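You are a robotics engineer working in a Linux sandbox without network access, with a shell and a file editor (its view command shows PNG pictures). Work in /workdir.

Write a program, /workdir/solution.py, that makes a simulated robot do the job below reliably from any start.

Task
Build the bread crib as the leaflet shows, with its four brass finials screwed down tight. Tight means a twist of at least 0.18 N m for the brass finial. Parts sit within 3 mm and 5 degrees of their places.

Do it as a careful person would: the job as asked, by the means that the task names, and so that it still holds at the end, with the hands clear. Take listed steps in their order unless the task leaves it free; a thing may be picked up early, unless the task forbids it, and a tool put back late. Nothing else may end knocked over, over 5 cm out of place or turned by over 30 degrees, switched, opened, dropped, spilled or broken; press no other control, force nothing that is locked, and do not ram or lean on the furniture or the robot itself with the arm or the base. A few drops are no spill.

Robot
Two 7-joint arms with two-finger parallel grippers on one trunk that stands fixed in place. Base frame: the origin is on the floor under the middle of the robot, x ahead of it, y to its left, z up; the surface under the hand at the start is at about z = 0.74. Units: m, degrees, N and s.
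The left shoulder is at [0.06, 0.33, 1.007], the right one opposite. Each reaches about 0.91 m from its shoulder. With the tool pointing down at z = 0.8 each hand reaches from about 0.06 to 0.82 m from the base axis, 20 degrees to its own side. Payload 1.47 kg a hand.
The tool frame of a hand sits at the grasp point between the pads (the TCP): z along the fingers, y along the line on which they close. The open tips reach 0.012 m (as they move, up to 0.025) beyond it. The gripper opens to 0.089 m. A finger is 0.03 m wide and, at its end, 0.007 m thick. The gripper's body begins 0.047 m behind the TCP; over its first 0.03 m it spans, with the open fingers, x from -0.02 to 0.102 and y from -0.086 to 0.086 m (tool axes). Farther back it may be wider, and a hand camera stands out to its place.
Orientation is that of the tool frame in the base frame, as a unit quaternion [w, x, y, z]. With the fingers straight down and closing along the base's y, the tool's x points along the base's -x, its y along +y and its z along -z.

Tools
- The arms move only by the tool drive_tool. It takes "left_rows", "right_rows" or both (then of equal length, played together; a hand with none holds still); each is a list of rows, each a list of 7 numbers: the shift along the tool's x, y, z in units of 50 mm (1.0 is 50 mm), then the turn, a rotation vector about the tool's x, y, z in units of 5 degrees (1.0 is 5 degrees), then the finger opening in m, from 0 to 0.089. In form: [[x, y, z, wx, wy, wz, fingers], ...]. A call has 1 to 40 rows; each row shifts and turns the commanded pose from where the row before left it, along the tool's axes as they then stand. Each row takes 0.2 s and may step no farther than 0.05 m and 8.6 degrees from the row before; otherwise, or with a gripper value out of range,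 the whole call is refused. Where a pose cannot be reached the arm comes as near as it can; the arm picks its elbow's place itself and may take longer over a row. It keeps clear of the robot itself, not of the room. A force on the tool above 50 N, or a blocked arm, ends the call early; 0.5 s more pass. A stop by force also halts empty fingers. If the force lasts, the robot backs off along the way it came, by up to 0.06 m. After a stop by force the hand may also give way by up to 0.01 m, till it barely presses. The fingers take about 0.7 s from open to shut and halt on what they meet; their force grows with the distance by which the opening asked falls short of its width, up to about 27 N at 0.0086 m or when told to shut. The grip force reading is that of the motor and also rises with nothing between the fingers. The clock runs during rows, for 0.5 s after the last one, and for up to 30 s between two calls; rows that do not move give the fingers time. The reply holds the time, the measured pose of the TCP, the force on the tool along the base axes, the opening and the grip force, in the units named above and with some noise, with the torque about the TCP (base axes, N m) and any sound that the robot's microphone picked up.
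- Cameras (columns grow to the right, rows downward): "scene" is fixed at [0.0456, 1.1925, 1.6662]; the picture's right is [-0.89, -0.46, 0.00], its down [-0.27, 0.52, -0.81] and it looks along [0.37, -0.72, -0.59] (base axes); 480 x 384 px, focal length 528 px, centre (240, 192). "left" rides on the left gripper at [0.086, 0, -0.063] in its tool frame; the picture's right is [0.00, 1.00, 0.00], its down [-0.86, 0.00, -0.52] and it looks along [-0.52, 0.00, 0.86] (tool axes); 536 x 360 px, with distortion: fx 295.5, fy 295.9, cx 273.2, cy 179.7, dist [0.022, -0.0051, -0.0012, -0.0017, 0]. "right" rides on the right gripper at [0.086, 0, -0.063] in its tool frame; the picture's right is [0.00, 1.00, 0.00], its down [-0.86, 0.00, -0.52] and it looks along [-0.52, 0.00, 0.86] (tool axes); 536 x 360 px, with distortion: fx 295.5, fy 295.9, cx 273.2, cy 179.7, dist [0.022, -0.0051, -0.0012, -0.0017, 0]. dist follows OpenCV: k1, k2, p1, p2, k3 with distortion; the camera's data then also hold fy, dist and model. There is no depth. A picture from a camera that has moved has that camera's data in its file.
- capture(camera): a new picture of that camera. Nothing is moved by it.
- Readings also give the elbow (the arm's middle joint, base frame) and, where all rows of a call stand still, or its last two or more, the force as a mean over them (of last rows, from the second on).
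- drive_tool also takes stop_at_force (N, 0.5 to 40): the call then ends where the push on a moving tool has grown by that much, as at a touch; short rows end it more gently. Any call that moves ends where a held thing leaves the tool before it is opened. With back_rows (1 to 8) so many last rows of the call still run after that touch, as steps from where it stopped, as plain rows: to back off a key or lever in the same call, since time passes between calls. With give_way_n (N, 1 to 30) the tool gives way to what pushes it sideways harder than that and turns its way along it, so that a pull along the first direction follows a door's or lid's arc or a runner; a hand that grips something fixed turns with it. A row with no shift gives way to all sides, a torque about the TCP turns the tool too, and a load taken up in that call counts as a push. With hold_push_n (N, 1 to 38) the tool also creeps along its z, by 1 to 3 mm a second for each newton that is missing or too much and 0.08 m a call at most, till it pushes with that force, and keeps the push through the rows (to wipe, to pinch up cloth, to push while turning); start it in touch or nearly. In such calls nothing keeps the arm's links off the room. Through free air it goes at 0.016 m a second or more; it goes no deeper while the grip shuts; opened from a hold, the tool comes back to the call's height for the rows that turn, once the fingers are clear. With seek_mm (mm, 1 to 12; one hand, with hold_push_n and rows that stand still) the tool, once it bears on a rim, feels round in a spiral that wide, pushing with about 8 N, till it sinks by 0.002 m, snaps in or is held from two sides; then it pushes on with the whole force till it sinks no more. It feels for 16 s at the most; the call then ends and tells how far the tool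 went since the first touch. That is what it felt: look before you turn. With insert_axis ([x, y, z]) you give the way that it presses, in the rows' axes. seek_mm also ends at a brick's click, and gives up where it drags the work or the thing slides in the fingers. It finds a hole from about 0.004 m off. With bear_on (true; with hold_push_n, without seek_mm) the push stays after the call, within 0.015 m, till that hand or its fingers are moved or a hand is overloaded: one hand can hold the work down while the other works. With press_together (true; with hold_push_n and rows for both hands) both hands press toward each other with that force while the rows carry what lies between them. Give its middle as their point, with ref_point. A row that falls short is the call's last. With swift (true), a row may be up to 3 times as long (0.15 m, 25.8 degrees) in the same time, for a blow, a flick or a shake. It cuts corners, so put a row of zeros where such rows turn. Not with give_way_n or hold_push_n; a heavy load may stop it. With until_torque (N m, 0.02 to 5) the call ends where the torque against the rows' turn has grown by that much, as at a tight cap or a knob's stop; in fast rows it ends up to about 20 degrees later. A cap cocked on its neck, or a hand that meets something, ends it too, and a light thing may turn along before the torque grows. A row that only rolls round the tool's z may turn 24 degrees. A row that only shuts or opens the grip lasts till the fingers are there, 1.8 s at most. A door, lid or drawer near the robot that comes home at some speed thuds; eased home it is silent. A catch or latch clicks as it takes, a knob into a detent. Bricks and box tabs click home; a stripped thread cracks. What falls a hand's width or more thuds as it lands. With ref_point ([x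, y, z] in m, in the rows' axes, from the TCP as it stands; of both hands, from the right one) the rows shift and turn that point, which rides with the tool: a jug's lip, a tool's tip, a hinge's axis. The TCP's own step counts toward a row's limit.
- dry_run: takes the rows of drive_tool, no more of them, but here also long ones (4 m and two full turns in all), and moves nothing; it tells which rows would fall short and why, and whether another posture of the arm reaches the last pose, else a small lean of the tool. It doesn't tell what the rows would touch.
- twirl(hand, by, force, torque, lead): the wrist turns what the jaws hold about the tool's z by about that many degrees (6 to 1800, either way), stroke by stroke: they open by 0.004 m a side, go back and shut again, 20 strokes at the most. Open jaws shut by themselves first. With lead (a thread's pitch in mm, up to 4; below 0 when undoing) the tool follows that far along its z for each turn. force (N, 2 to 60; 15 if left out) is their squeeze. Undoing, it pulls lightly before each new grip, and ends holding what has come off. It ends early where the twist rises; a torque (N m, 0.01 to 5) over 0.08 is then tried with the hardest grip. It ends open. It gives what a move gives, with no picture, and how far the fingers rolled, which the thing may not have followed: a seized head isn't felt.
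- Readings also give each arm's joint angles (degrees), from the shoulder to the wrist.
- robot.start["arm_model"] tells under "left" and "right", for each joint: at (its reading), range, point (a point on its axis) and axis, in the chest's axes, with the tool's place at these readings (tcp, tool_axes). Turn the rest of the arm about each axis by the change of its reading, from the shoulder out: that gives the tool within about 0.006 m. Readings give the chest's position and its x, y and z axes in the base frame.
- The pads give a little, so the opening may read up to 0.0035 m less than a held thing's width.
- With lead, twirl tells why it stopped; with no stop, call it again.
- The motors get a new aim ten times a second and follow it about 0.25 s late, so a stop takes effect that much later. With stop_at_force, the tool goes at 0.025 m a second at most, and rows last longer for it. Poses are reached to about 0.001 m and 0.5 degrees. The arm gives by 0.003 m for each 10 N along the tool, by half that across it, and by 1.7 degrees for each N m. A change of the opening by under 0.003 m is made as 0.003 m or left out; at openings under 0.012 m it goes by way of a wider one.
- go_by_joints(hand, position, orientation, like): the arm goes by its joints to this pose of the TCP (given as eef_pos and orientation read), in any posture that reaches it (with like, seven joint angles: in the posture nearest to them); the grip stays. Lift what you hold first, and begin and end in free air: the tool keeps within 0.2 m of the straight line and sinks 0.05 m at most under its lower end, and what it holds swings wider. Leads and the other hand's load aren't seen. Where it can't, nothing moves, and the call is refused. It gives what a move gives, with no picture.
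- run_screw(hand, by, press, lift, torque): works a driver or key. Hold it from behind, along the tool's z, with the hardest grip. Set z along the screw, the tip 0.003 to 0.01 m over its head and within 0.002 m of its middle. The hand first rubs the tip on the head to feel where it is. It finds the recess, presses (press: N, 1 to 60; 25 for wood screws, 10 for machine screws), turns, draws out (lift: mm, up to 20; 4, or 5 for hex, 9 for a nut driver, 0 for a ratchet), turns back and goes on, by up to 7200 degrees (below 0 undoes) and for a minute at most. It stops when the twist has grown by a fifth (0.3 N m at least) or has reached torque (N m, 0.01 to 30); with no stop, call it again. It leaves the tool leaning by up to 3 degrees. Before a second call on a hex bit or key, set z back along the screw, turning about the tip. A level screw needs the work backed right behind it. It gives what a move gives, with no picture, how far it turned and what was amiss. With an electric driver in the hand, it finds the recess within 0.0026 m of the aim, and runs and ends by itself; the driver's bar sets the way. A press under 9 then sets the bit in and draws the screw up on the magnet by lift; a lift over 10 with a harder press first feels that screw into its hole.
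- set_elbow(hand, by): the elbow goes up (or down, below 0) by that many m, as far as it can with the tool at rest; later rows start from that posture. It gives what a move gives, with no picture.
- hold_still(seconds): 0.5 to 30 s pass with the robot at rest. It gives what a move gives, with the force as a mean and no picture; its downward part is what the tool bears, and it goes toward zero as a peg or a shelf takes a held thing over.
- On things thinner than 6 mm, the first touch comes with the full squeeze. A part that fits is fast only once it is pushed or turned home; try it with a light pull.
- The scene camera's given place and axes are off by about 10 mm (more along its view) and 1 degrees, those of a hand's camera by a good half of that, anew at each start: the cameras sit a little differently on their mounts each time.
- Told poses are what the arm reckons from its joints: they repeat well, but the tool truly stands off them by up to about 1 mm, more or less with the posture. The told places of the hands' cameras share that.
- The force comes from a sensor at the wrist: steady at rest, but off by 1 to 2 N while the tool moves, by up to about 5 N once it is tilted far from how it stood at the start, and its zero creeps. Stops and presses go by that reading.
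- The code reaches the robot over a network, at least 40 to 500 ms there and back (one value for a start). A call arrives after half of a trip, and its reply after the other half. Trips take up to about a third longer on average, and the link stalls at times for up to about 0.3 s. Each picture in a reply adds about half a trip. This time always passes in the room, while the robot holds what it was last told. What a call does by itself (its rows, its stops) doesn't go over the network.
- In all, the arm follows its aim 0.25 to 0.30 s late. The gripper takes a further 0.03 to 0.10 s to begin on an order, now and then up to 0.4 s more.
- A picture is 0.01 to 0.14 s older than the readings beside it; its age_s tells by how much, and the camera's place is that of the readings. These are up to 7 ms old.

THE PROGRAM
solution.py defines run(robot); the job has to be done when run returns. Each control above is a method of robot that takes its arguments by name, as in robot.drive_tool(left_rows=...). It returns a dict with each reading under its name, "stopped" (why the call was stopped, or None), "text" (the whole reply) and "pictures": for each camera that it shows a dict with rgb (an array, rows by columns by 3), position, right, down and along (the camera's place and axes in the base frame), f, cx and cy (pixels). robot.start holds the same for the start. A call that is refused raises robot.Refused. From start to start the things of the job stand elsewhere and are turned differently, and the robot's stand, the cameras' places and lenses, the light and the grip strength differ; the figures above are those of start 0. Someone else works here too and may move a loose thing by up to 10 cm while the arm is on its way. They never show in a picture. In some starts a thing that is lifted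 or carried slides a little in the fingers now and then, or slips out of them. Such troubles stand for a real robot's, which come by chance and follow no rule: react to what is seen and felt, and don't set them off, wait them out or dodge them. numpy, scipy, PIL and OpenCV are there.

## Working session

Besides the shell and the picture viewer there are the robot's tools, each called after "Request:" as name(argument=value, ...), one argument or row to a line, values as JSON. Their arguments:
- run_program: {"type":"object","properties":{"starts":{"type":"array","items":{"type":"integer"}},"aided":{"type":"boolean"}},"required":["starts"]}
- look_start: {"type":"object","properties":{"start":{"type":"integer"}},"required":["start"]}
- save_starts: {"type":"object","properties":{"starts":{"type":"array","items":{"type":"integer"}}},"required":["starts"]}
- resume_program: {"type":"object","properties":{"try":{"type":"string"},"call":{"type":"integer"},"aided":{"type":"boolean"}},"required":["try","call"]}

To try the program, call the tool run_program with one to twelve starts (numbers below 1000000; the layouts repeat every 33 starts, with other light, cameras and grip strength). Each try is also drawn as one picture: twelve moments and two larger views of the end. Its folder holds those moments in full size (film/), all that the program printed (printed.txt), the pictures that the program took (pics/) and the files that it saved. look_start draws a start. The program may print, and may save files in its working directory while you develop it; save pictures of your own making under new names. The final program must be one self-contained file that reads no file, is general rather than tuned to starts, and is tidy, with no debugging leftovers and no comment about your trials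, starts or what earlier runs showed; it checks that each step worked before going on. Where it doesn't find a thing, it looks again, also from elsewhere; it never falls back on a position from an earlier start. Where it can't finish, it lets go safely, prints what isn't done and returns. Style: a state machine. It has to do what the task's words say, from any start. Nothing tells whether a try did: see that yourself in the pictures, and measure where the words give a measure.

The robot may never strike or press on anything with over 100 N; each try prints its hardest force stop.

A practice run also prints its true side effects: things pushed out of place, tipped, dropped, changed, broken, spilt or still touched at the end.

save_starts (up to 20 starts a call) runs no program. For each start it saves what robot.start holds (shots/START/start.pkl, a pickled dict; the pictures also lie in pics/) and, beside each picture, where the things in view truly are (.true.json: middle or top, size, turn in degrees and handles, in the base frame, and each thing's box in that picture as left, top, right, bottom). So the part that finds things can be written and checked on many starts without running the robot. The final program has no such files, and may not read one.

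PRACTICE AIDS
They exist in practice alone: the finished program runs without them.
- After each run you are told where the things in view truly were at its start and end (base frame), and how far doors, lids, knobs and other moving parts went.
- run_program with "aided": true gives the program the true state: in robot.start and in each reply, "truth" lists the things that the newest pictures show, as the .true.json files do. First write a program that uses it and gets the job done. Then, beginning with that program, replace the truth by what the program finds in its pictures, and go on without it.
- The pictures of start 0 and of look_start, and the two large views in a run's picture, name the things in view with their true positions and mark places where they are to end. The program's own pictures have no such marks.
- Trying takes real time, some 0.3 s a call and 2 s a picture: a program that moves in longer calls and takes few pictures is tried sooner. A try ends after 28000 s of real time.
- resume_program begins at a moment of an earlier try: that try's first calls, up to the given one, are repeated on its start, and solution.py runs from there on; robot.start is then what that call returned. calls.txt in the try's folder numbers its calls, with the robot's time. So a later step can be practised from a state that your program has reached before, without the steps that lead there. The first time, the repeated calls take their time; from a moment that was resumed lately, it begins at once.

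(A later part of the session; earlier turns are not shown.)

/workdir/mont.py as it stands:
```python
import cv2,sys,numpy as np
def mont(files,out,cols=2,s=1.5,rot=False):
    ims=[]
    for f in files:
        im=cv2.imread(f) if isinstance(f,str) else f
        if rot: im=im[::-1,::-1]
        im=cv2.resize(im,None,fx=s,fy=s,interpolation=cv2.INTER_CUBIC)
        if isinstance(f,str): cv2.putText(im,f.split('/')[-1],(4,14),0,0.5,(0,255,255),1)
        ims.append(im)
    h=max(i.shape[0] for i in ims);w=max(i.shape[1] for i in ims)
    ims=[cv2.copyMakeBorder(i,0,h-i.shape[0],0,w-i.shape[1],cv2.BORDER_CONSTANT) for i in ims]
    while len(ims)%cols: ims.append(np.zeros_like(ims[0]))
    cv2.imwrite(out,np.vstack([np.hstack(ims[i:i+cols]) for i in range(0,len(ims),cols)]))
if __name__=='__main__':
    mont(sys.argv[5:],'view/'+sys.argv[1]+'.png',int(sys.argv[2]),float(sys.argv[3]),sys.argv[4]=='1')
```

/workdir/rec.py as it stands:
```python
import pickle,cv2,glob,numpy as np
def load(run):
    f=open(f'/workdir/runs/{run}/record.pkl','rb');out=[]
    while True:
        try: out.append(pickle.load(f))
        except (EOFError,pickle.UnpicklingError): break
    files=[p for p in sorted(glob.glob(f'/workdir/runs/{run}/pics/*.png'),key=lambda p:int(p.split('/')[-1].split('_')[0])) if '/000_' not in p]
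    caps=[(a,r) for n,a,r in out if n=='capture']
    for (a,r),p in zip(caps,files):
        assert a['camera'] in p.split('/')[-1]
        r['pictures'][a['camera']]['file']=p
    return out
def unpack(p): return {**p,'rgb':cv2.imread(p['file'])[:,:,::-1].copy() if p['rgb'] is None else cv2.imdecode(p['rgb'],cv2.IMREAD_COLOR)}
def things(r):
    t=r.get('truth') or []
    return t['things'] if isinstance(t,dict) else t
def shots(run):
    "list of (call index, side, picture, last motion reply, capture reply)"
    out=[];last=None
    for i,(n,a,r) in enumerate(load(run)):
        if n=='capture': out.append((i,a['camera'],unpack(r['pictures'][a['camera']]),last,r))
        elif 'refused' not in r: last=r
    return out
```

```bash
cd /workdir; grep -l twirl runs/*/calls.txt; for f in $(grep -l twirl runs/*/calls.txt | head -6); do d=$(dirname $f); echo == $d; cut -c1-220 $d/printed.txt | tail -40; done
```

```text
runs/009_start0/calls.txt
runs/011_start0/calls.txt
runs/013_start0/calls.txt
runs/015_start0/calls.txt
runs/016_start0/calls.txt
runs/021_start12/calls.txt
runs/021_start16/calls.txt
runs/021_start17/calls.txt
== runs/009_start0
by     r 30.8 [ 0.4936 -0.0889  0.8209] e [-0.4 -0.9  0.9] [-0.2 -0.  -0. ] F [0.3, -0.5, 0.1] T [0.07, 0.04, 0.01] w 0.0449 0.2 
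by     r 33.6 [ 0.4935 -0.0878  0.7721] e [-0.5  0.2  0.1] [-0.3 -0.  -0. ] F [0.3, -0.1, 0.2] T [0.02, 0.06, 0.01] w 0.0449 0.0 
grip   r 35.2 [ 0.4937 -0.0877  0.7722] e [-0.3  0.3  0.2] [-0.3 -0.  -0. ] F [0.5, -0.2, 0.1] T [-0.01, 0.09, 0.01] w 0.0257 26.5 
by     r 38.8 [ 0.4938 -0.0881  1.0002] e [-0.2 -0.1  0.2] [-0.2 -0.  -0. ] F [0.3, -0.2, -1.0] T [0.04, 0.04, 0.01] w 0.0257 27.0 
show   r 41.9 [ 0.5001 -0.1207  1.1006] e [ 0.1 -0.7  0.6] [-0.   0.   0.1] F [-0.3, 0.6, 0.3] T [-0.19, -0.02, -0.03] w 0.0257 26.7 
l      l 53.1 [ 0.5002 -0.0293  1.1301] e [0.2 0.7 0.1] [-0.2 -0.2 -0. ] F [-2.4, 0.2, -0.3] T [-0.04, -0.23, 0.3] w 0.0887 0.0 
by     r 72.1 [0.3389 0.1102 0.9193] e [-0.5 -0.6 -0.7] [-0.3 -0.   0. ] F [0.2, -0.2, -0.9] T [0.04, 0.05, 0.01] w 0.0257 27.3 
by     r 78.0 [0.3394 0.1108 0.9039] e [0.  0.  8.9] [-0.3 -0.   0. ] F [-0.1, -0.2, -0.8] T [0.0, 0.03, 0.01] w 0.0257 27.0 ["stopped in row 19 (right hand): the force on the tool changed by as much as was asked; the co
twirl  r 127.0 [0.3397 0.1099 0.9037] e [ 0.3 -0.9 -0.2] [-0.3 -0.3 -0.7] F [0.3, -0.3, -0.1] T [0.05, 0.05, 0.0] w 0.0388 0.1 ['fingers rolled: 720.0', 'strokes: 6']
46.154009103775024 [41.2, 14.2, 17.8, 110.6, -5.8, 56.3, 2.5] ['stopped', 'text', 't', 'fingers rolled', 'strokes', 'pictures']
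twirl  r 176.7 [0.3396 0.1104 0.9023] e [ 0.2 -0.4 -1.6] [-0.3 -0.6 -1. ] F [0.2, -0.4, -0.3] T [0.06, 0.04, 0.0] w 0.0388 0.1 ['fingers rolled: 720.0', 'strokes: 6']
49.043683767318726 [35.3, 14.9, 24.3, 110.7, -8.3, 56.2, 4.6] ['stopped', 'text', 't', 'fingers rolled', 'strokes', 'pictures']
twirl  r 228.5 [0.3395 0.1095 0.8994] e [ 0.1 -1.3 -4.5] [-0.4 -0.7 -0.8] F [0.4, -0.3, -0.6] T [0.05, 0.09, 0.01] w 0.0388 0.1 ['fingers rolled: 720.0', 'strokes: 6']
47.75605082511902 [34.1, 15.2, 25.7, 111.0, -9.1, 55.8, 5.0] ['stopped', 'text', 't', 'fingers rolled', 'strokes', 'pictures']
== runs/011_start0
roll   r 613.5 [0.3393 0.1109 0.9004] e [ 0.   0.8 -1.3] [ 0.2  0.2 72.1] F [0.3, -0.5, -0.1] T [0.06, 0.1, 0.0] w 0.0257 27.0 
[77.2, 14.6, -21.1, 111.0, 6.5, 55.5, 139.4] 23.1
open   r 614.6 [0.3393 0.1109 0.9004] e [ 0.   0.8 -1.3] [ 0.2  0.2 72.1] F [0.6, -0.2, -0.2] T [0.04, 0.1, 0.0] w 0.036 0.0 
roll   r 617.7 [0.3394 0.1112 0.9014] e [ 0.1  1.1 -0.3] [ 0.2 -0.3  0.1] F [0.2, 0.0, -0.5] T [0.01, 0.04, 0.0] w 0.036 0.0 
[48.9, 13.8, 9.6, 111.1, -3.1, 55.2, -141.8] 2.1
shut   r 619.4 [0.3397 0.1106 0.9   ] e [ 0.4  0.5 -1.7] [ 0.  -0.2 -0.1] F [0.4, -1.6, -0.2] T [-0.04, 0.03, 0.0] w 0.0257 26.4 
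roll   r 624.2 [0.339  0.1109 0.8992] e [-0.3  0.8 -2.5] [ 0.2  0.2 72. ] F [1.1, 0.8, -1.4] T [0.04, 0.08, 0.0] w 0.0257 26.6 
[77.6, 14.8, -21.5, 111.0, 6.7, 55.5, 139.4] 26.4
open   r 626.1 [0.3392 0.111  0.9003] e [-0.1  0.9 -1.4] [ 0.   0.3 72. ] F [0.5, 0.4, -0.6] T [-0.06, 0.08, 0.01] w 0.036 0.0 
roll   r 629.2 [0.3388 0.1115 0.8998] e [-0.5  1.4 -1.9] [-0.   0.1  0.6] F [0.5, 0.8, -0.4] T [-0.08, 0.08, 0.01] w 0.036 0.1 
[49.8, 14.1, 8.5, 110.9, -2.5, 55.3, -142.6] 1.8
shut   r 630.9 [0.3397 0.1105 0.8997] e [ 0.4  0.4 -2. ] [-0.  -0.  -0.1] F [0.0, -0.5, 2.2] T [-0.04, 0.09, -0.01] w 0.026 27.0 
roll   r 635.2 [0.3391 0.1107 0.899 ] e [-0.2  0.6 -2.7] [ 0.2  0.1 71.9] F [-0.5, 0.5, -0.2] T [-0.07, 0.01, 0.02] w 0.026 26.9 
[78.9, 14.9, -22.9, 111.2, 7.1, 55.3, 139.1] 21.6
open   r 636.4 [0.3391 0.1107 0.899 ] e [-0.2  0.6 -2.7] [ 0.2  0.1 71.9] F [-0.1, 0.4, -0.2] T [-0.05, -0.01, 0.0] w 0.036 0.1 
roll   r 639.5 [0.3392 0.1104 0.8987] e [-0.1  0.3 -3. ] [ 0.3 -0.2  0.5] F [0.5, 0.5, -0.4] T [-0.07, 0.09, 0.0] w 0.036 0.1 
[51.0, 13.7, 7.1, 111.6, -2.0, 54.6, -142.9] 1.8
shut   r 641.2 [0.3395 0.1107 0.8982] e [ 0.2  0.6 -3.5] [ 0.3 -0.2  0.1] F [0.6, -0.1, 0.5] T [-0.08, 0.03, 0.0] w 0.0257 26.2 
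roll   r 646.3 [0.339  0.1106 0.8974] e [-0.3  0.5 -4.3] [ 0.2  0.2 72.2] F [0.7, 0.7, -2.7] T [0.03, 0.03, -0.02] w 0.0257 27.2 
[79.7, 15.2, -23.8, 111.2, 7.5, 55.2, 138.7] 26.6
open   r 648.2 [0.3388 0.1108 0.8983] e [-0.5  0.7 -3.4] [ 0.1  0.2 72.2] F [0.2, 0.3, -0.4] T [-0.03, 0.04, 0.01] w 0.036 0.0 
roll   r 651.3 [0.3386 0.1109 0.8981] e [-0.7  0.8 -3.6] [ 0.  -0.1  0.2] F [0.3, 0.2, -0.5] T [0.0, 0.05, 0.0] w 0.036 0.1 
[51.4, 13.9, 6.8, 111.4, -2.2, 54.8, -142.6] 1.7
shut   r 653.0 [0.3391 0.1106 0.8979] e [-0.2  0.5 -3.8] [ 0.1 -0.1  0. ] F [0.1, -0.5, -0.5] T [-0.01, 0.01, -0.01] w 0.0257 27.1 
roll   r 657.7 [0.3389 0.1105 0.8973] e [-0.4  0.4 -4.4] [ 0.2  0.1 72.2] F [-0.1, -0.4, -0.5] T [0.05, 0.09, -0.01] w 0.0257 26.4 
[80.3, 15.1, -24.4, 111.4, 7.7, 55.0, 138.5] 28.0
open   r 658.8 [0.3392 0.1104 0.8975] e [-0.1  0.3 -4.2] [ 0.2  0.1 72.2] F [0.1, 0.0, -0.2] T [0.0, 0.03, 0.0] w 0.0355 0.1 
roll   r 662.0 [0.3391 0.111  0.8978] e [-0.2  0.9 -3.9] [0.1 0.  0.3] F [0.3, 0.3, 0.1] T [-0.02, 0.04, 0.01] w 0.0355 0.0 
[51.4, 13.9, 6.7, 111.4, -2.0, 54.7, -142.9] 1.9
shut   r 663.6 [0.3395 0.1105 0.8969] e [ 0.2  0.4 -4.8] [0.1 0.  0. ] F [0.3, -0.1, -0.3] T [-0.02, 0.01, -0.02] w 0.0257 26.7 
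roll   r 668.3 [0.3389 0.1106 0.896 ] e [-0.4  0.5 -5.7] [ 0.3 -0.1 71.9] F [0.0, 1.2, -2.2] T [0.03, -0.01, -0.01] w 0.0257 27.2 
[80.3, 15.1, -24.3, 111.7, 7.6, 54.6, 138.7] 27.6
open   r 670.2 [0.3393 0.1109 0.8967] e [ 0.   0.8 -5. ] [ 0.2 -0.  72. ] F [-0.1, -0.1, -0.3] T [0.02, -0.01, 0.0] w 0.036 0.0 
roll   r 673.4 [0.3396 0.1115 0.8968] e [ 0.3  1.4 -4.9] [ 0.  -0.1  0.1] F [0.2, 0.3, -0.1] T [-0.02, 0.04, 0.0] w 0.036 0.1 
[51.1, 14.2, 7.1, 111.3, -2.3, 54.7, -142.4] 1.8
shut   r 675.0 [0.3389 0.1104 0.8959] e [-0.4  0.3 -5.8] [ 0.  -0.1  0. ] F [0.3, -0.4, -0.2] T [-0.07, 0.01, 0.01] w 0.0257 26.9 
roll   r 677.6 [0.3389 0.1103 0.8955] e [-0.4  0.2 -6.2] [   0.     0.  -139.9] F [-0.1, 0.2, -0.1] T [-0.01, -0.01, -0.04] w 0.0257 26.4 ['stopped in row 8 (right hand): the torque grew by the amount asked; the commande
[64.2, 14.1, -7.1, 111.6, 2.3, 54.4, -5.7] 13.1
twirl  r 709.2 [0.3392 0.1108 0.8949] e [ 0.3  0.5 -0.6] [ 0.3 -0.1  0.3] F [0.5, -0.2, -0.3] T [0.03, 0.09, 0.01] w 0.0388 0.2 ['fingers rolled: 360.0', 'strokes: 4']
by     r 711.7 [0.3385 0.1102 0.9995] e [-0.7 -0.6 -0.5] [ 0.2 -0.   0.1] F [0.0, -0.1, -0.4] T [0.01, 0.02, 0.01] w 0.0388 0.0 
== runs/013_start0
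729.9 [0.3373, 0.1065, 0.8906] [0.7, -1.0, 5.6] [0.25, 0.28, 0.03] 3.2 0.0257 8.6 None ['stops so far']
731.3 [0.3371, 0.1066, 0.8906] [0.2, 0.2, 6.1] [0.11, 0.24, 0.08] 6.7 0.0252 8.9 None ['stops so far']
732.6 [0.3364, 0.1066, 0.8905] [-0.1, 1.3, 4.9] [0.26, 0.26, 0.06] 10.5 0.0257 8.9 None ['stops so far']
734.0 [0.3362, 0.1067, 0.8906] [0.9, 1.2, 4.9] [0.17, 0.27, 0.05] 14.5 0.0257 8.9 None ['stops so far']
735.3 [0.3359, 0.1069, 0.8906] [0.0, 1.5, 5.0] [0.19, 0.17, 0.07] 18.0 0.0257 9.6 None ['stops so far']
736.6 [0.3357, 0.1071, 0.8907] [0.2, 0.9, 5.0] [0.32, 0.28, 0.06] 22.1 0.0257 10.2 None ['stops so far']
738.0 [0.3355, 0.1073, 0.8907] [-1.0, 1.4, 5.0] [0.16, 0.19, 0.04] 26.0 0.0257 14.9 None ['stops so far']
739.3 [0.3353, 0.1075, 0.8907] [-1.9, 1.3, 5.4] [0.38, 0.25, 0.07] 29.7 0.0257 14.2 None ['stops so far']
740.7 [0.3352, 0.1077, 0.8905] [-2.0, 1.4, 5.2] [0.37, 0.25, 0.06] 33.5 0.0257 11.3 None ['stops so far']
742.0 [0.335, 0.1079, 0.8905] [-1.4, 1.0, 5.2] [0.39, 0.24, 0.06] 37.4 0.0257 11.0 None ['stops so far']
743.4 [0.3348, 0.1082, 0.8905] [-1.8, 3.5, 4.8] [0.3, 0.23, 0.06] 41.1 0.0257 11.4 None ['stops so far']
744.7 [0.3348, 0.1086, 0.8907] [-2.0, 3.6, 4.7] [0.36, 0.21, 0.06] 45.2 0.0257 11.0 None ['stops so far']
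746.1 [0.3347, 0.1088, 0.8907] [-1.7, 3.6, 4.4] [0.33, 0.11, 0.06] 49.1 0.0257 10.1 None ['stops so far']
747.4 [0.3346, 0.1091, 0.8906] [-1.6, 4.6, 4.4] [0.32, 0.05, 0.07] 52.9 0.0257 12.0 None ['stops so far']
748.7 [0.3346, 0.109, 0.8906] [-0.6, 6.2, 3.3] [0.26, 0.04, 0.07] 56.6 0.0257 10.9 None ['stops so far']
750.1 [0.3346, 0.1094, 0.8907] [-1.7, 5.2, 4.0] [0.35, 0.07, 0.06] 60.5 0.0257 10.9 None ['stops so far']
751.4 [0.3346, 0.1097, 0.8906] [-1.5, 5.5, 3.4] [0.3, 0.07, 0.05] 64.7 0.0257 10.2 None ['stops so far']
grip   r 753.5 [0.3346 0.1096 0.8905] e [ 0.  -0.1 -0.1] [0.1 0.1 0.1] F [0.1, 0.1, -0.2] T [-0.02, 0.03, 0.0] w 0.0399 0.0 ['stops so far: 1, the hardest at 50 N']
by     r 755.6 [0.3371 0.1059 0.9971] e [ 2.5 -3.8 -2.9] [-0.5  0.2 -0.5] F [0.2, 0.1, -0.4] T [-0.02, 0.04, 0.01] w 0.0399 0.1 ['stops so far: 1, the hardest at 50 N']
by     r 778.6 [0.5471 0.1124 0.9086] e [-0.2 -1.  13.6] [0. 0. 0.] F [0.9, -0.8, -3.6] T [-0.04, 0.05, 0.0] w 0.0257 26.5 ['stops so far: 1, the hardest at 50 N', "stopped in row 13 (right hand): the force on the tool c
[33.0, 42.2, 14.9, 67.2, -10.5, 71.9, 5.1]
twirl  r 838.8 [0.5474 0.1128 0.9093] e [0.3 0.4 0.7] [   0.     0.9 -160.7] F [0.0, -0.3, -0.4] T [0.04, 0.01, 0.0] w 0.0388 0.1 ['stops so far: 1, the hardest at 50 N', 'fingers rolled: 1060.0', 'strokes: 7']
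162 [51.1, 41.8, -14.4, 67.9, 10.6, 71.2, 155.3]
twirl  r 886.4 [0.5467 0.112  0.9076] e [-0.7 -0.8 -1.7] [-0.1 -0.2 -0.5] F [-0.3, -0.4, -0.5] T [0.05, -0.04, 0.0] w 0.0388 0.1 ['stops so far: 1, the hardest at 50 N', 'fingers rolled: 720.0', 'strokes: 5']
122 [51.5, 41.5, -14.8, 68.7, 10.6, 70.6, 155.8]
grip   r 893.6 [0.547  0.112  0.9075] e [ 0.3  0.  -0.1] [ 0.1 -0.  -0. ] F [0.2, -0.1, -0.5] T [0.02, 0.05, 0.01] w 0.0 21.5 ['stops so far: 1, the hardest at 50 N']
895.0 [0.5469, 0.1121, 0.9076] [0.2, -0.4, -0.6] [0.06, 0.04, 0.01] -72.3 0.0 0.8 None ['stops so far']
896.3 [0.5469, 0.1121, 0.9075] [0.3, -0.1, -0.7] [0.02, 0.05, 0.01] -70.3 0.0 0.7 None ['stops so far']
897.6 [0.5468, 0.1122, 0.9075] [0.0, -0.3, -0.7] [0.05, 0.01, 0.01] -68.5 0.0 0.7 None ['stops so far']
899.0 [0.5468, 0.1122, 0.9075] [-0.1, -0.2, -0.3] [0.03, -0.01, 0.01] -66.6 0.0 0.8 None ['stops so far']
900.3 [0.5467, 0.1122, 0.9075] [0.0, -0.2, -0.5] [0.03, 0.0, 0.0] -64.4 0.0 0.7 None ['stops so far']
901.7 [0.5469, 0.1121, 0.9073] [0.4, 0.1, -0.3] [-0.02, 0.07, 0.0] -62.6 0.0 0.7 None ['stops so far']
903.0 [0.547, 0.1119, 0.9072] [0.4, -0.1, -0.6] [0.01, 0.06, 0.0] -60.6 0.0 0.7 None ['stops so far']
904.4 [0.5469, 0.112, 0.9072] [0.5, 0.2, -0.9] [-0.03, 0.07, 0.0] -58.7 0.0 0.7 None ['stops so far']
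905.7 [0.5469, 0.112, 0.9072] [0.5, 0.0, -0.4] [-0.01, 0.09, 0.0] -56.7 0.0 0.8 None ['stops so far']
907.0 [0.5468, 0.1119, 0.9075] [0.0, -0.4, -0.7] [0.05, 0.0, 0.0] -55.0 0.0 0.7 None ['stops so far']
908.4 [0.5467, 0.1119, 0.9073] [0.2, -0.2, -0.5] [0.02, 0.04, 0.0] -52.8 0.0 0.7 None ['stops so far']
909.7 [0.5467, 0.1119, 0.9073] [-0.1, -0.1, -0.4] [0.01, -0.01, 0.0] -51.0 0.0 0.7 None ['stops so far']
grip   r 911.6 [0.5465 0.1116 0.907 ] e [-0.2 -0.3 -0.3] [-0.1  0.1  0. ] F [-0.6, -1.7, -0.7] T [0.0, 0.06, -0.01] w 0.0396 0.1 ['stops so far: 1, the hardest at 50 N']
by     r 913.5 [0.5463 0.1127 0.9998] e [-0.4  0.8 -0.2] [0. 0. 0.] F [0.1, -0.3, -0.5] T [0.06, 0.02, 0.0] w 0.0399 0.2 ['stops so far: 1, the hardest at 50 N']
== runs/015_start0
by     r 599.1 [0.3396 0.1108 0.9004] e [0.2 0.  5.4] [ 0.1  0.1 -0.1] F [0.5, 0.4, -0.1] T [-0.06, 0.06, 0.01] w 0.0257 26.9 ["stopped in row 24 (right hand): the force on the tool changed by as much as was asked; the c
602.3 [0.3391, 0.1109, 0.8995] [-2.5, -1.4, -2.8] [0.03, 0.0, 0.02] 138.5 0.0257 18  [] [(0.884, 34.0)]
607.0 [0.3394, 0.1105, 0.8995] [0.3, -0.6, -0.5] [-0.04, 0.05, 0.01] -142.8 0.0257 8  [] [(0.884, 34.0)]
610.5 [0.3388, 0.1109, 0.8986] [-1.4, -1.2, -0.6] [-0.01, 0.12, 0.02] 138.9 0.0257 16  [] [(0.883, 105.0)]
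615.2 [0.3391, 0.1106, 0.8987] [0.7, -0.2, -0.2] [0.01, 0.06, 0.02] -142.7 0.0257 8  [] [(0.883, 105.0)]
618.7 [0.339, 0.111, 0.8978] [-2.1, -1.5, -0.5] [-0.02, 0.01, 0.02] 138.6 0.0257 15  [] [(0.882, 177.0)]
623.4 [0.3392, 0.1107, 0.8974] [0.4, 0.0, -0.8] [-0.03, 0.06, 0.04] -142.6 0.0257 6  [] [(0.882, 176.0)]
627.0 [0.3388, 0.1107, 0.8966] [-2.8, -1.5, -0.4] [-0.02, 0.0, 0.02] 138.9 0.0257 13  [] [(0.881, -112.0)]
631.8 [0.3391, 0.1104, 0.897] [-1.0, -1.0, 0.9] [-0.02, 0.0, 0.01] -142.3 0.0257 7  [] [(0.881, -112.0)]
635.5 [0.3388, 0.1107, 0.8962] [-2.8, -1.2, -0.2] [-0.01, 0.01, 0.02] 138.9 0.0257 15  [] [(0.88, -40.0)]
640.2 [0.339, 0.1107, 0.8962] [0.8, -0.8, -0.1] [-0.03, 0.08, 0.02] -142.6 0.0257 8  [] [(0.88, -40.0)]
643.7 [0.3389, 0.1109, 0.8956] [-2.7, 0.1, -0.4] [0.05, 0.01, 0.02] 138.5 0.0257 16  [] [(0.88, 32.0)]
648.4 [0.3394, 0.1109, 0.8957] [0.7, -0.7, 0.0] [-0.03, 0.05, 0.02] -142.7 0.0257 8  [] [(0.88, 31.0)]
652.4 [0.3389, 0.1108, 0.8947] [-1.7, 1.3, 0.1] [-0.04, -0.05, 0.03] 138.4 0.0257 18  [] [(0.879, 104.0)]
657.1 [0.3395, 0.1103, 0.8942] [-0.4, -2.2, -0.4] [0.0, 0.01, 0.02] -142.3 0.0257 8  [] [(0.879, 104.0)]
659.7 [0.3385, 0.1115, 0.8942] [0.9, 1.6, -0.1] [-0.02, 0.1, -0.09] 4.0 0.0257 13 stopped in row 8 (right hand): the torque grew by the amount [] [(0.878, -48.0)]
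663.4 [0.3378, 0.1107, 0.8938] [0.7, 0.3, -0.5] [0.0, 0.05, 0.01] -139.9 0.0257 8  [] [(0.878, -48.0)]
666.3 [0.3381, 0.1109, 0.8938] [0.0, 0.1, -0.2] [-0.04, 0.0, 0.15] -130.5 0.0257 12  [] [(0.878, -48.0)]
669.1 [0.3377, 0.1109, 0.8937] [-0.3, -0.1, 0.0] [0.01, -0.03, 0.09] -120.6 0.0257 12  [] [(0.878, -48.0)]
672.0 [0.338, 0.111, 0.8936] [0.6, 0.3, -0.1] [0.06, 0.05, 0.03] -110.6 0.0257 12  [] [(0.878, -48.0)]
674.9 [0.3376, 0.1112, 0.8936] [-2.9, -0.5, 1.0] [-0.01, 0.09, 0.14] -101.1 0.0257 12  [] [(0.878, -48.0)]
680.3 [0.338, 0.1111, 0.8935] [0.0, 0.1, -0.3] [0.04, 0.02, -0.05] -81.8 0.0257 24 stopped in row 14 (right hand): the torque grew by the amoun [] []
682.2 [0.338, 0.1111, 0.8934] [-0.3, -1.0, 0.9] [-0.1, 0.13, 0.06] -81.9 0.0257 8  [] []
683.6 [0.338, 0.1111, 0.8934] [-0.2, 0.1, -0.3] [0.03, 0.0, -0.06] -81.4 0.0257 7 stopped in row 3 (right hand): the torque grew by the amount [] []
685.5 [0.3379, 0.1112, 0.8935] [0.7, 1.0, -0.3] [-0.07, 0.12, 0.0] -81.5 0.0257 9  [] []
687.0 [0.3378, 0.1115, 0.8934] [0.2, 0.8, -0.5] [-0.03, 0.02, -0.07] -80.7 0.0257 7 stopped in row 3 (right hand): the torque grew by the amount [] []
688.8 [0.3377, 0.1115, 0.8934] [0.0, -0.2, 0.4] [-0.15, 0.14, 0.04] -80.8 0.0257 8  [] []
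695.1 [0.338, 0.1117, 0.8932] [-0.1, -0.1, -0.7] [0.04, -0.04, 0.13] -51.7 0.0257 26  [] [(0.878, -49.0)]
697.0 [0.338, 0.1117, 0.8932] [0.2, 0.4, -0.4] [0.03, -0.12, 0.03] -51.2 0.0257 8  [] [(0.878, -49.0)]
703.7 [0.3383, 0.1113, 0.893] [1.0, -2.0, 0.4] [0.0, 0.02, 0.08] -22.1 0.0257 28  [] [(0.878, -50.0)]
705.6 [0.338, 0.1115, 0.8931] [0.6, 1.4, -0.5] [0.0, -0.05, 0.01] -22.1 0.0257 8  [] [(0.878, -50.0)]
723.1 [0.3386, 0.1113, 0.8932] [0.2, 0.0, -0.3] [0.0, 0.05, 0.01] 8.1 0.0388 55 the twist at the wrist rose to the torque asked for [('fingers rolled', 47.0), ('strokes', 2)] [(0.878, -50.0)]
732.6 [0.3382, 0.1105, 0.8925] [-0.1, 0.0, -0.3] [0.01, -0.01, 0.01] 128.4 0.0388 32  [('fingers rolled', 120.0), ('strokes', 2)] [(0.878, -51.0)]
grip   r 734.1 [0.3383 0.1105 0.8926] e [0.1 0.  0.1] [ 0.  -0.2 -0. ] F [0.0, -0.2, -0.3] T [0.03, 0.02, 0.01] w 0.0388 0.0 
by     r 736.2 [0.3373 0.1105 1.0007] e [-0.9  0.   0.7] [ 0.  -0.2 -0. ] F [0.3, -0.1, -0.5] T [0.03, 0.06, 0.01] w 0.0388 0.1 
== runs/016_start0
656.6 0.893 [0.4, -1.0, 0.1] 0.0 -152.9 0.0257 8  [] [] [-179.0, -157.0, 60.0, -53.0, 107.0]
658.7 0.8928 [-2.1, -3.3, 0.8] 0.05 -41.8 0.0257 12  [] [(0.878, 2.0)] [-180.0, -158.0, 60.0, 107.0]
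662.5 0.8936 [-0.4, 0.4, -0.1] 0.04 -152.8 0.0257 9  [] [] [-179.0, -158.0, 60.0, -53.0, 107.0]
664.2 0.8936 [-0.4, -0.7, 2.3] 0.03 -148.9 0.0257 7  [] [] [-179.0, -158.0, 60.0, -53.0, 107.0]
665.9 0.8935 [-0.1, -0.4, 2.3] 0.06 -145.0 0.0257 7  [] [] [-179.0, -158.0, 60.0, -53.0, 107.0]
667.5 0.8935 [-0.6, -0.4, 2.1] 0.06 -141.1 0.0257 7  [] [(0.878, -10.0)] [-179.0, -158.0, 60.0, -53.0, 107.0]
669.2 0.8935 [-0.4, -0.7, 2.7] 0.07 -137.0 0.0257 7  [] [(0.878, -14.0)] [-179.0, -158.0, 60.0, 107.0]
670.8 0.8935 [0.3, 0.2, 0.1] 0.06 -133.3 0.0257 8  [] [(0.878, -18.0)] [-179.0, -158.0, 60.0, 107.0]
672.5 0.8935 [0.1, 0.1, -0.4] 0.08 -129.3 0.0257 8  [] [(0.878, -22.0)] [-179.0, -158.0, 60.0, 107.0]
674.1 0.8935 [0.2, -0.1, -0.3] 0.14 -125.4 0.0257 9  [] [(0.878, -25.0)] [-179.0, -158.0, 60.0, 107.0]
675.8 0.8933 [0.2, -0.3, -0.2] 0.2 -121.4 0.0257 10  [] [(0.878, -28.0)] [-179.0, -158.0, 60.0, 107.0]
677.4 0.8933 [1.0, -1.9, -0.5] 0.16 -118.1 0.0257 9  [] [(0.878, -30.0)] [-179.0, -158.0, 60.0, 107.0]
679.1 0.8933 [0.1, 0.0, -0.2] 0.18 -114.3 0.0257 9  [] [(0.878, -30.0)] [-179.0, -158.0, 60.0, 107.0]
680.7 0.8932 [0.4, -0.1, -0.7] 0.17 -110.5 0.0257 8  [] [(0.878, -30.0)] [-179.0, -158.0, 60.0, 107.0]
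682.4 0.8932 [0.4, -2.2, -0.2] 0.05 -106.2 0.0257 8  [] [(0.878, -30.0)] [-179.0, -158.0, 60.0, 107.0]
684.0 0.8932 [-0.9, -2.4, 0.3] 0.13 -102.6 0.0257 9  [] [(0.878, -30.0)] [-179.0, -158.0, 60.0, 107.0]
685.7 0.8932 [-0.9, -2.7, 0.8] 0.21 -98.6 0.0257 9  [] [(0.878, -31.0)] [-179.0, -158.0, 60.0, 107.0]
687.3 0.8931 [-0.3, -2.5, -0.3] 0.19 -94.5 0.0257 9  [] [(0.878, -31.0)] [-179.0, -158.0, 60.0, 107.0]
689.0 0.8931 [-2.0, -2.8, 0.1] 0.16 -90.9 0.0257 8  [] [(0.878, -31.0)] [-179.0, -158.0, 60.0, -53.0, 107.0]
fast
692.3 0.8931 [-0.1, 0.5, -0.3] 0.09 -152.5 0.0257 10  [] [] [-179.0, -158.0, 60.0, -53.0, 107.0]
693.8 0.8925 [-0.5, -2.6, 0.4] 0.15 -105.8 0.0257 8  [] [(0.878, -34.0)] [-179.0, -158.0, 60.0, 107.0]
696.7 0.893 [-0.3, 0.4, 0.4] 0.03 -152.9 0.0257 9  [] [] [-179.0, -158.0, 60.0, -53.0, 107.0]
700.1 0.8925 [-1.1, -1.8, -0.6] 0.05 -82.3 0.0257 17  [] [] [-180.0, -158.0, 60.0, -53.0, 107.0]
703.1 0.8929 [-0.7, 0.9, -0.4] 0.0 -153.0 0.0257 9  [] [] [-179.0, -158.0, 60.0, -53.0, 107.0]
undo
706.0 0.8933 [-1.0, -2.2, 0.3] -0.02 -84.2 0.0257 9  [] [] [-179.0, -158.0, 60.0, -53.0, 107.0]
707.6 0.8932 [-2.2, -1.9, 0.3] -0.14 -86.6 0.0257 8  [] [] [-179.0, -158.0, 60.0, -53.0, 107.0]
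709.3 0.8932 [-2.5, -4.0, 1.0] -0.1 -90.1 0.0257 8  [] [(0.878, -34.0)] [-179.0, -158.0, 60.0, -53.0, 107.0]
711.0 0.8931 [-2.1, -3.8, 0.2] -0.07 -92.9 0.0257 8  [] [(0.878, -34.0)] [-179.0, -158.0, 60.0, -53.0, 107.0]
712.6 0.893 [-2.6, -2.9, 0.9] -0.09 -95.5 0.0257 8  [] [(0.878, -34.0)] [-179.0, -158.0, 60.0, 107.0]
714.3 0.8929 [-2.4, -3.0, 0.5] -0.12 -98.8 0.0257 8  [] [(0.878, -33.0)] [-179.0, -158.0, 60.0, 107.0]
716.0 0.8929 [-2.6, -2.3, 0.1] -0.17 -101.4 0.0257 8  [] [(0.878, -33.0)] [-179.0, -158.0, 60.0, 107.0]
717.6 0.8928 [-3.0, -4.3, 1.0] -0.14 -104.5 0.0257 8  [] [(0.878, -33.0)] [-179.0, -158.0, 60.0, 107.0]
719.3 0.8928 [-1.1, -2.7, -0.3] -0.14 -107.3 0.0257 7  [] [(0.878, -33.0)] [-179.0, -158.0, 60.0, 107.0]
721.6 0.8927 [0.0, -0.4, 0.0] -0.03 -142.1 0.0257 10  [] [(0.878, -12.0)] [-179.0, -158.0, 60.0, -53.0, 107.0]
twirl
737.5 0.8925 [0.1, 0.0, -0.5] 0.0 -96.3 0.0388 54 the twist at the wrist rose to the torque asked for [('fingers rolled', 31.0), ('strokes', 2)] [(0.878, -32.0)] [-180.0, -158.0, 60.0, 107.0]
grip   r 738.9 [0.3392 0.1104 0.8925] e [0. 0. 0.] [0. 0. 0.] F [0.0, 0.0, -0.4] T [0.0, 0.01, 0.01] w 0.0388 0.1 
by     r 741.1 [0.3389 0.1106 1.0003] e [-0.3  0.2  0.3] [0. 0. 0.] F [0.1, -0.3, -0.5] T [0.05, 0.02, 0.01] w 0.0388 0.0 
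== runs/021_start12
grasp: the fingers did not close on the long rail
carry: stopped in row 6 (right hand): the held thing left the tool; the commanded pose is now the measured one
tighten: the finial does not take the twist
tighten: the finial does not take the twist
tighten: the finial does not take the twist
tighten: the finial does not take the twist
insert: the finial does not go in
insert: the finial does not go in
screw: the finial is not on its rod
The crib is built and its finials are tight.
real 5571 cpu 116 sim 2556.6
```

```bash
cd /workdir; python - <<'E'
from dv import *
for run in ('021_start12','021_start16','021_start17'):
    rec=load(run);print(run);last=None
    for i,(n,a,r) in enumerate(rec):
        f=sorted((round(t['centre'][0],2),round(t['centre'][1],2),t['centre'][2],t['yaw'],t['tilt']) for t in truth_of(r) if 'fini' in t['name'] and t['centre'][2]>0.87)
        if f and f!=last and n=='capture': print(i,n,f);last=f
E
grep -n "finial" runs/021_start12/*.txt | grep -v log.txt | head; ls runs/016_start0; sed -n '/def run/,$p' runs/016_start0/solution.py | head -80
```

```text
021_start12
021_start16
021_start17
runs/021_start12/printed.txt:3:tighten: the finial does not take the twist
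runs/021_start12/printed.txt:4:tighten: the finial does not take the twist
runs/021_start12/printed.txt:5:tighten: the finial does not take the twist
runs/021_start12/printed.txt:6:tighten: the finial does not take the twist
runs/021_start12/printed.txt:7:insert: the finial does not go in
runs/021_start12/printed.txt:8:insert: the finial does not go in
runs/021_start12/printed.txt:9:screw: the finial is not on its rod
runs/021_start12/printed.txt:10:The crib is built and its finials are tight.
calls.txt
film.png
printed.txt
shots.pkl
solution.py
def run(robot):
    x=X(robot);h='right'
    def fin(s,r,tw):
        x.go(h,[*s,1.0],down(-90),g=0.045,tag='');x.toz(h,0.82,tag='');x.sync(h);x.toz(h,0.769,tag='');x.grip(h,0,tag='');x.toz(h,1.0,tag='')
        p=bp(*r,1.0);az=np.degrees(np.arctan2(p[1]+0.33,p[0]-0.06))
        x.go(h,p,down(az+180+tw),tag='');x.toz(h,0.92,tag='');x.sync(h);x.cap(h,'over')
        x.by(h,[0,0,-0.025],step=0.001,stop_at_force=5)
    def rows(a,dz,g,step=24,still=0):
        n=max(1,int(np.ceil(abs(a)/step)))
        return [[0,0,dz/0.05/n,0,0,a/5/n,g] for k in range(n)]+[[0,0,0,0,0,0,g]]*still
    F=[0,0]
    def rep(t):
        c=robot.capture(camera=h);tr=c['truth'];tr=tr['things'] if isinstance(tr,dict) else tr
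        f=[(q['centre'][2],q['yaw']) for q in tr if 'finial' in q['name'] and q['centre'][2]>0.8]
        if f: F[:]=f[0]
        print(x.r['t'],x.r['right_eef_pos'][2],x.r['right_force'],x.r['right_torque'][2],x.r['right_joint angles'][6],x.r['right_grip_width'],round(time.time()-t),(x.r['stopped'] or '')[:60],[(k,x.r[k]) for k in x.r if not k.startswith(('left','right','chest','stopped','text','t','pictures'))],f,[q['yaw'] for q in tr if 'base' in q['name'] or 'post' in q['name']])
    def do(R,**kw):
        t=time.time();x.r=robot.drive_tool(right_rows=R,**kw);rep(t)
    def back(a,dz=None): do(rows(0,0,0.034)+rows(-a,0,0.034)+rows(0,a/360e3 if dz is None else dz,0.034)+rows(0,0,0))
    fin((0.494,-0.088),(-104,-52),156)
    j0=x.r['right_joint angles'][6]
    for k in range(9):
        do(rows(288,0,0));back(288)
        if F[0]<=0.8795: break
    a=(F[1]-(-48+50))%360
    if a>288: do(rows(288,0,0));back(288);a-=288
    do(rows(a,0,0));back(a)
    for k in range(16): do(rows(4,0,0,step=2,still=1))
    print('fast');back(64,0);do(rows(48,0,0));back(48,0);do(rows(72,0,0,step=6));back(72,0)
    print('undo');do(rows(0,0,0.034)+rows(70,0,0.034)+rows(0,0,0))
    for k in range(8): do(rows(-3,0,0,step=1.5,still=1))
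    do(rows(-36,0,0,step=6))
    print('twirl')
    t=time.time();x.r=robot.twirl(hand=h,by=120,force=60,torque=0.2);rep(t)
    x.cmd[h]=pose(x.r,h);x.grip(h,0.04);x.toz(h,1.0);x.cap(h,'end')
```

```bash
cd /workdir; python - <<'E'
from dv import *
import glob,numpy as np
for d in sorted(glob.glob('runs/*/record.pkl')):
    run=d.split('/')[1]
    try: rec=load(run)
    except Exception as e: print(run,e);continue
    g={s:[r[s+'_grasp_force'] for n,a,r in rec if s+'_grasp_force' in r and 0.02<r[s+'_grip_width']<0.027 and r[s+'_grasp_force']>12] for s in('left','right')}
    print(run[4:],[round(float(np.median(v)),1) for v in g.values() if v],end='; ')
E
echo; grep -n "inspect" -A24 runs/021_start17/log.txt | cut -c1-100 | tail -26;  grep "inspect" -A24 runs/021_start1[26]/log.txt | grep -v "base\|post" | cut -c24-100 | awk '{printf "%s | ", $0} END {print ""}' | sed 's/  */ /g; s/\[[0-9]* [0-9]*\] fit//g'
```

```text
start0 []; start1 []; start10 []; start11 []; start2 []; start3 []; start4 []; start5 []; start6 []; start7 []; start8 []; start9 []; start0 [26.8, 26.8]; start11 [22.9, 23.0]; start12 [23.9, 23.9]; start13 [27.9, 27.8]; start14 [27.9, 27.9]; start15 [20.8, 21.0]; start16 [27.9, 27.9]; start17 [28.0, 27.9]; start18 [28.0, 27.9]; start19 [27.9, 28.1]; start2 [27.9, 27.9]; start20 [27.7, 28.0]; start12 [23.9, 23.9]; start16 [27.9, 27.9]; start17 [27.9, 27.9]; 
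483:[827 2170] inspect right w 0.0388
484-[839 2200]     fit  base 0.74 [-1.2 -0.1 -0.2] [ 0.   0.  -0.3]
485-[839 2200]     fit  spindle 0.48 [-2.3 -0.7  0. ] [0. 0. 0.]
486-[839 2200]     fit  spindle 0.47 [-0.6 -1.4 -0. ] [-0.  0. -0.]
487-[839 2200]     fit  spindle 0.57 [-0.6 -0.5  0. ] [ 0.   0.  -0.1]
488-[839 2200]     fit  spindle 0.39 [ 0.2 -0.5 -0. ] [-0.  -0.  -0.6]
489-[839 2200]     fit  spindle 0.29 [ 0.3  0.1 -0. ] [-0.  -0.   0.4]
490-[839 2200]     fit  spindle 0.19 [ 0.1  0.3 -0. ] [ 0.  -0.  -0.2]
491-[839 2200]     fit  spindle 0.48 [ 0.5 -0.2 -0. ] [0.  0.  1.6]
492-[839 2200]     fit  spindle 0.53 [ 0.9  0.8 -0. ] [0.  0.  0.1]
493-[839 2200]     fit  post 0.81 [ 0.2 -1.1  0.1] [-0.   0.  -0.7]
494-[839 2200]     fit  post 0.83 [-0.4  0.4 -1.2] [-0. -0.  1.]
495-[839 2200]     fit  post 1.00 [ 0.2  0.2 -1.6] [ 0.  0. -2.]
496-[839 2200]     fit  post 1.00 [ 1.2  0.5 -0. ] [0.  0.  0.2]
497-[839 2200]     fit  long rail 0.96 [0.1 0.2 0.4] [ 0.1 -0.   0.1]
498-[839 2200]     fit  long rail 0.96 [-0.  -0.  -0.3] [ 0.  -0.   0.2]
499-[839 2200]     fit  short rail 0.96 [ 0.1 -0.4  0. ] [-0.   0.1 -0. ]
500-[839 2200]     fit  short rail 0.90 [ 0.4  0.2 -0.6] [-0.  0.  0.]
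501-[839 2200]     fit  finial 0.59 [ 0.7 -0.5  2.3] [-0.   0.   2.5]
502-[839 2200]     fit  finial 0.69 [-0.1  0.8  1.3] [ 0.   0.  -1.2]
503-[839 2200]     fit  finial 0.67 [-0.3  0.4  0.6] [0. 0. 1.]
504-[839 2200]     fit  finial 0.45 [ 0.6 -0.1  0.5] [0.  0.  0.1]
505-[839 2200] finish left w 0.0396
t:[971 2520] inspect left w 0.0392 | t- spindle 0.69 [-0.1 -0.7 0. ] [-0. 0. -0.6] | t- spindle 0.55 [-0.8 1.2 -0. ] [ 0. -0. 0.2] | t- spindle 0.53 [ 0. -0.3 0. ] [ 0. -0. 0.2] | t- spindle 0.77 [ 0.3 -0.1 0. ] [-0. -0. -0.8] | t- spindle 0.47 [-0.3 -0.1 0. ] [-0. -0. 1.8] | t- spindle 0.48 [ 0. -0.3 0. ] [ 0. -0. 0.2] | t- spindle 0.43 [ 0. -0.2 0. ] [ 0. -0. -0.9] | t- spindle 0.57 [ 0.2 -0.3 0. ] [-0. -0. -1.1] | t- long rail 0.99 [0. 0.1 0.2] [ 0. -0. 0.1] | t- long rail 0.98 [-0. -0. 0.1] [-0. -0. -0.] | t- short rail 0.94 [ 0.3 0.1 -0. ] [-0. 0. 0.1] | t- short rail 0.93 [-0.2 0.1 0.2] [-0. -0. -0.1] | t- finial 0.69 [ 0. -0.1 1.4] [ 0. -0. -0.5] | t- finial 0.68 [-0.3 0.1 1.4] [ 0. 0. -0.1] | t- finial 0.63 [-0.3 -0.2 1.3] [0. 0. 0.5] | t- finial 0.64 [-0.1 -0.1 1.2] [ 0. 0. -1.] | t-[982 2547] finish right w 0.0448 | | t:[745 2001] inspect right w 0.0388 | t- spindle 0.71 [-0.7 -0.1 -0. ] [0. 0. 1.1] | t- spindle 0.58 [1.3 1.6 0. ] [0. 0. 0.2] | t- spindle 0.50 [-0.4 -0.7 -0. ] [-0. 0. 0.9] | t- spindle 0.50 [-0. 0.1 -0. ] [-0. 0. -0.4] | t- spindle 0.56 [ 0. -0. 0.] [ 0. -0. -2.8] | t- spindle 0.64 [-0.2 -0. -0. ] [-0. -0. 1.] | t- spindle 0.64 [0.1 0.1 0. ] [ 0. -0. -0.1] | t- spindle 0.71 [-0. 0.2 -0. ] [-0. 0. 0.8] | t- long rail 0.99 [ 0. 0.1 -0.1] [-0. -0. 0.1] | t- long rail 0.93 [-0.1 -0.2 0.2] [-0.1 -0. -0. ] | t- short rail 0.95 [ 0.1 0. -0.4] [-0. -0. -0.2] | t- short rail 0.98 [ 0.1 -0.1 -0.4] [-0. -0. -0.2] | t- finial 0.64 [-0.2 0.6 0.7] [ 0. -0.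 -0.3] | t- finial 0.66 [0. 0.2 1. ] [0. 0. 0.8] | t- finial 0.60 [-0.2 0.5 0.8] [0. 0. 4.5] | t- finial 0.44 [-0.1 0.1 1.2] [ 0. 0. -0.8] | t-[756 2030] finish left w 0.0388 | 
```

```bash
cd /workdir; for r in 17 16; do grep -E "stroke|twirl|screw|lower True" runs/021_start$r/log.txt | grep -A100 -B1 -m1 screw | cut -c1-110 | sed 's/  */ /g' | awk '/stroke [0-9]/{s=s" "$(11)"/"$7$10; if($0~/stopped/){print "   ",s,$13,$14,$15;s=""};next}{print}' | cut -c1-230; done
```

```text
[452 1138] lower True h 6.0 e [ 1.2 -1.4 0. ] [-0.2 -0.3 0.2] F [4.1, -1.9, -0.2] J [0, 138]
[452 1138] screw left w 0.0256
     0.8993/-3.8]0.02] 0.8982/-2.4]-0.02] 0.8973/-2.1]-0.03] 0.8964/-2.4]0.01] 0.8962/-1.9]-0.02] 0.8951/-1.8]-0.01] 0.895/0.3]0.03] 0.8948/0.3]-0.01] in row 3
[494 1280] twirl the twist at the wrist rose to the torque asked for [] {'fingers rolled': 47.0, 'strokes'
[505 1314] lower True h 6.0 e [ 0.9 -0.1 0. ] [-0. 0.1 -0.2] F [0.7, -0.3, 0.0] J [22, -144]
[505 1314] screw right w 0.0256
     0.8992/-3.2]0.02] 0.8985/-0.5]0.02] 0.8971/-2.1]-0.02] 0.8966/-0.5]-0.03] 0.8964/0.2]0.01] 0.8946/-0.6]0.02] 0.8945/-0.5]-0.03] 0.8938/-0.6]-0.07] in row 20
[547 1456] twirl None [] {'fingers rolled': 120.0, 'strokes': 3}
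[578 1519] screw right w 0.0356
     0.8959/-0.4]-0.1] in row 2
[586 1535] twirl None [] {'fingers rolled': 120.0, 'strokes': 2}
[618 1602] screw right w 0.0360
     0.8955/-0.8]-0.14] in row 2
[626 1619] twirl None [] {'fingers rolled': 120.0, 'strokes': 2}
[657 1684] screw right w 0.0360
     0.8964/-0.7]-0.14] in row 2
[665 1705] twirl the twist at the wrist rose to the torque asked for [] {'fingers rolled': 1.0, 'strokes':
[675 1734] lower True h 5.3 e [1.8 0.1 0. ] [ 0.2 -0.3 0.1] F [1.8, 1.4, -0.2] J [26, -126]
[675 1734] screw right w 0.0256
     0.8992/-3.7]0.01] 0.8982/-2.7]-0.03] 0.8974/-2.4]-0.04] 0.8966/-2.5]-0.03] 0.8959/-2.6]-0.04] 0.8953/-0.9]-0.02] 0.8951/-0.7]-0.04] 0.8945/-0.8]-0.06] in row 9
[717 1865] twirl the twist at the wrist rose to the torque asked for [] {'fingers rolled': 1.0, 'strokes':
[727 1901] lower True h 0.4 e [-0.2 0.1 0. ] [ 0.3 -0.3 -0.1] F [-1.1, 0.0, -1.1] J [1, -1]
[740 1929] lower True h 9.8 e [-0.3 0.3 0. ] [0. 0.1 0.2] F [-0.6, -0.1, -1.4] J [23, -134]
[740 1929] screw right w 0.0256
     0.9047/-1.3]-0.01] 0.9022/-0.8]0.0] 0.9016/-0.7]0.01] 0.9014/-0.9]0.02] 0.8999/-0.7]0.01] 0.8991/-0.5]0.01] 0.8987/-0.6]0.02] 0.8979/-0.7]0.0] 0.8973/-0.6]-0.02] in row 20
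[787 2079] twirl None [] {'fingers rolled': 120.0, 'strokes': 2}
[819 2144] screw right w 0.0369
     0.8966/-0.6]-0.14] in row 2
[827 2170] twirl the twist at the wrist rose to the torque asked for [] {'fingers rolled': 74.0, 'strokes'
[436 1076] lower True h 7.0 e [-0.2 -0.4 0. ] [-0.2 0.2 -0.1] F [-0.2, -0.2, 0.7] J [-11, 132]
[436 1076] screw left w 0.0256
     0.8996/-1.9]0.04] 0.899/0.2]0.04] 0.8976/0.3]0.02] 0.8969/0.1]0.03] 0.8964/0.3]0.02] 0.8956/0.0]0.03] 0.8951/0.0]0.02] 0.8942/0.6]-0.05] in row 20
[478 1215] twirl the twist at the wrist rose to the torque asked for [] {'fingers rolled': 1.0, 'strokes':
[489 1249] lower True h 11.0 e [0.2 0.1 0. ] [ 0. 0.2 -0.2] F [0.1, 0.7, 0.4] J [24, -139]
[491 1256] lower True h 7.2 e [-0.1 -0. 0. ] [-0.3 0.2 -0.2] F [-0.2, 0.6, 1.4] J [24, -138]
[491 1256] screw right w 0.0256
     0.8993/-2.3]0.01] 0.8984/-1.4]-0.04] 0.8974/-1.5]0.02] 0.8966/0.8]0.02] 0.896/-1.1]-0.03] 0.895/-1.2]-0.03] 0.8944/-1.4]-0.02] 0.8944/1.0]-0.09] in row 20
[533 1398] twirl the twist at the wrist rose to the torque asked for [] {'fingers rolled': 1.0, 'strokes':
[544 1447] lower True h 1.2 e [ 1.6 -1.1 0. ] [0.1 0.2 0.2] F [0.6, -0.2, 0.7] J [-10, 17]
[558 1478] lower True h 6.6 e [ 0.1 -0.6 0. ] [-0.1 -0.1 -0.1] F [0.9, -0.6, 0.9] J [-20, 134]
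[558 1478] screw left w 0.0256
     0.8994/-2.5]0.03] 0.898/0.6]0.04] 0.8972/0.4]0.03] 0.8962/0.1]0.03] 0.8957/0.5]0.03] 0.8949/0.5]0.02] 0.8941/0.2]0.03] 0.8937/0.1]-0.13] in row 8
[600 1605] twirl the twist at the wrist rose to the torque asked for [] {'fingers rolled': 1.0, 'strokes':
[611 1646] lower True h 0.9 e [ 1.6 -0. 0. ] [ 0.3 -0.2 0.2] F [0.4, 0.4, 0.7] J [2, 11]
[624 1675] lower True h 5.7 e [ 1.2 -0.3 0. ] [ 0.1 -0.1 0.2] F [0.6, 0.3, 1.6] J [29, -128]
[624 1675] screw right w 0.0256
     0.8993/-2.4]0.03] 0.8983/-1.3]-0.02] 0.8976/-0.9]0.0] 0.8974/0.9]0.01] 0.896/-1.2]-0.03] 0.8954/-1.2]-0.02] 0.8948/-1.3]-0.02] 0.8941/0.8]-0.08] in row 20
[666 1832] twirl None [] {'fingers rolled': 120.0, 'strokes': 3}
[697 1897] screw right w 0.0360
     0.8968/0.6]-0.15] in row 2
[705 1913] twirl None [] {'fingers rolled': 120.0, 'strokes': 2}
[737 1979] screw right w 0.0360
     0.8961/0.7]-0.12] in row 2
[745 2001] twirl the twist at the wrist rose to the torque asked for [] {'fingers rolled': 1.0, 'strokes':
```

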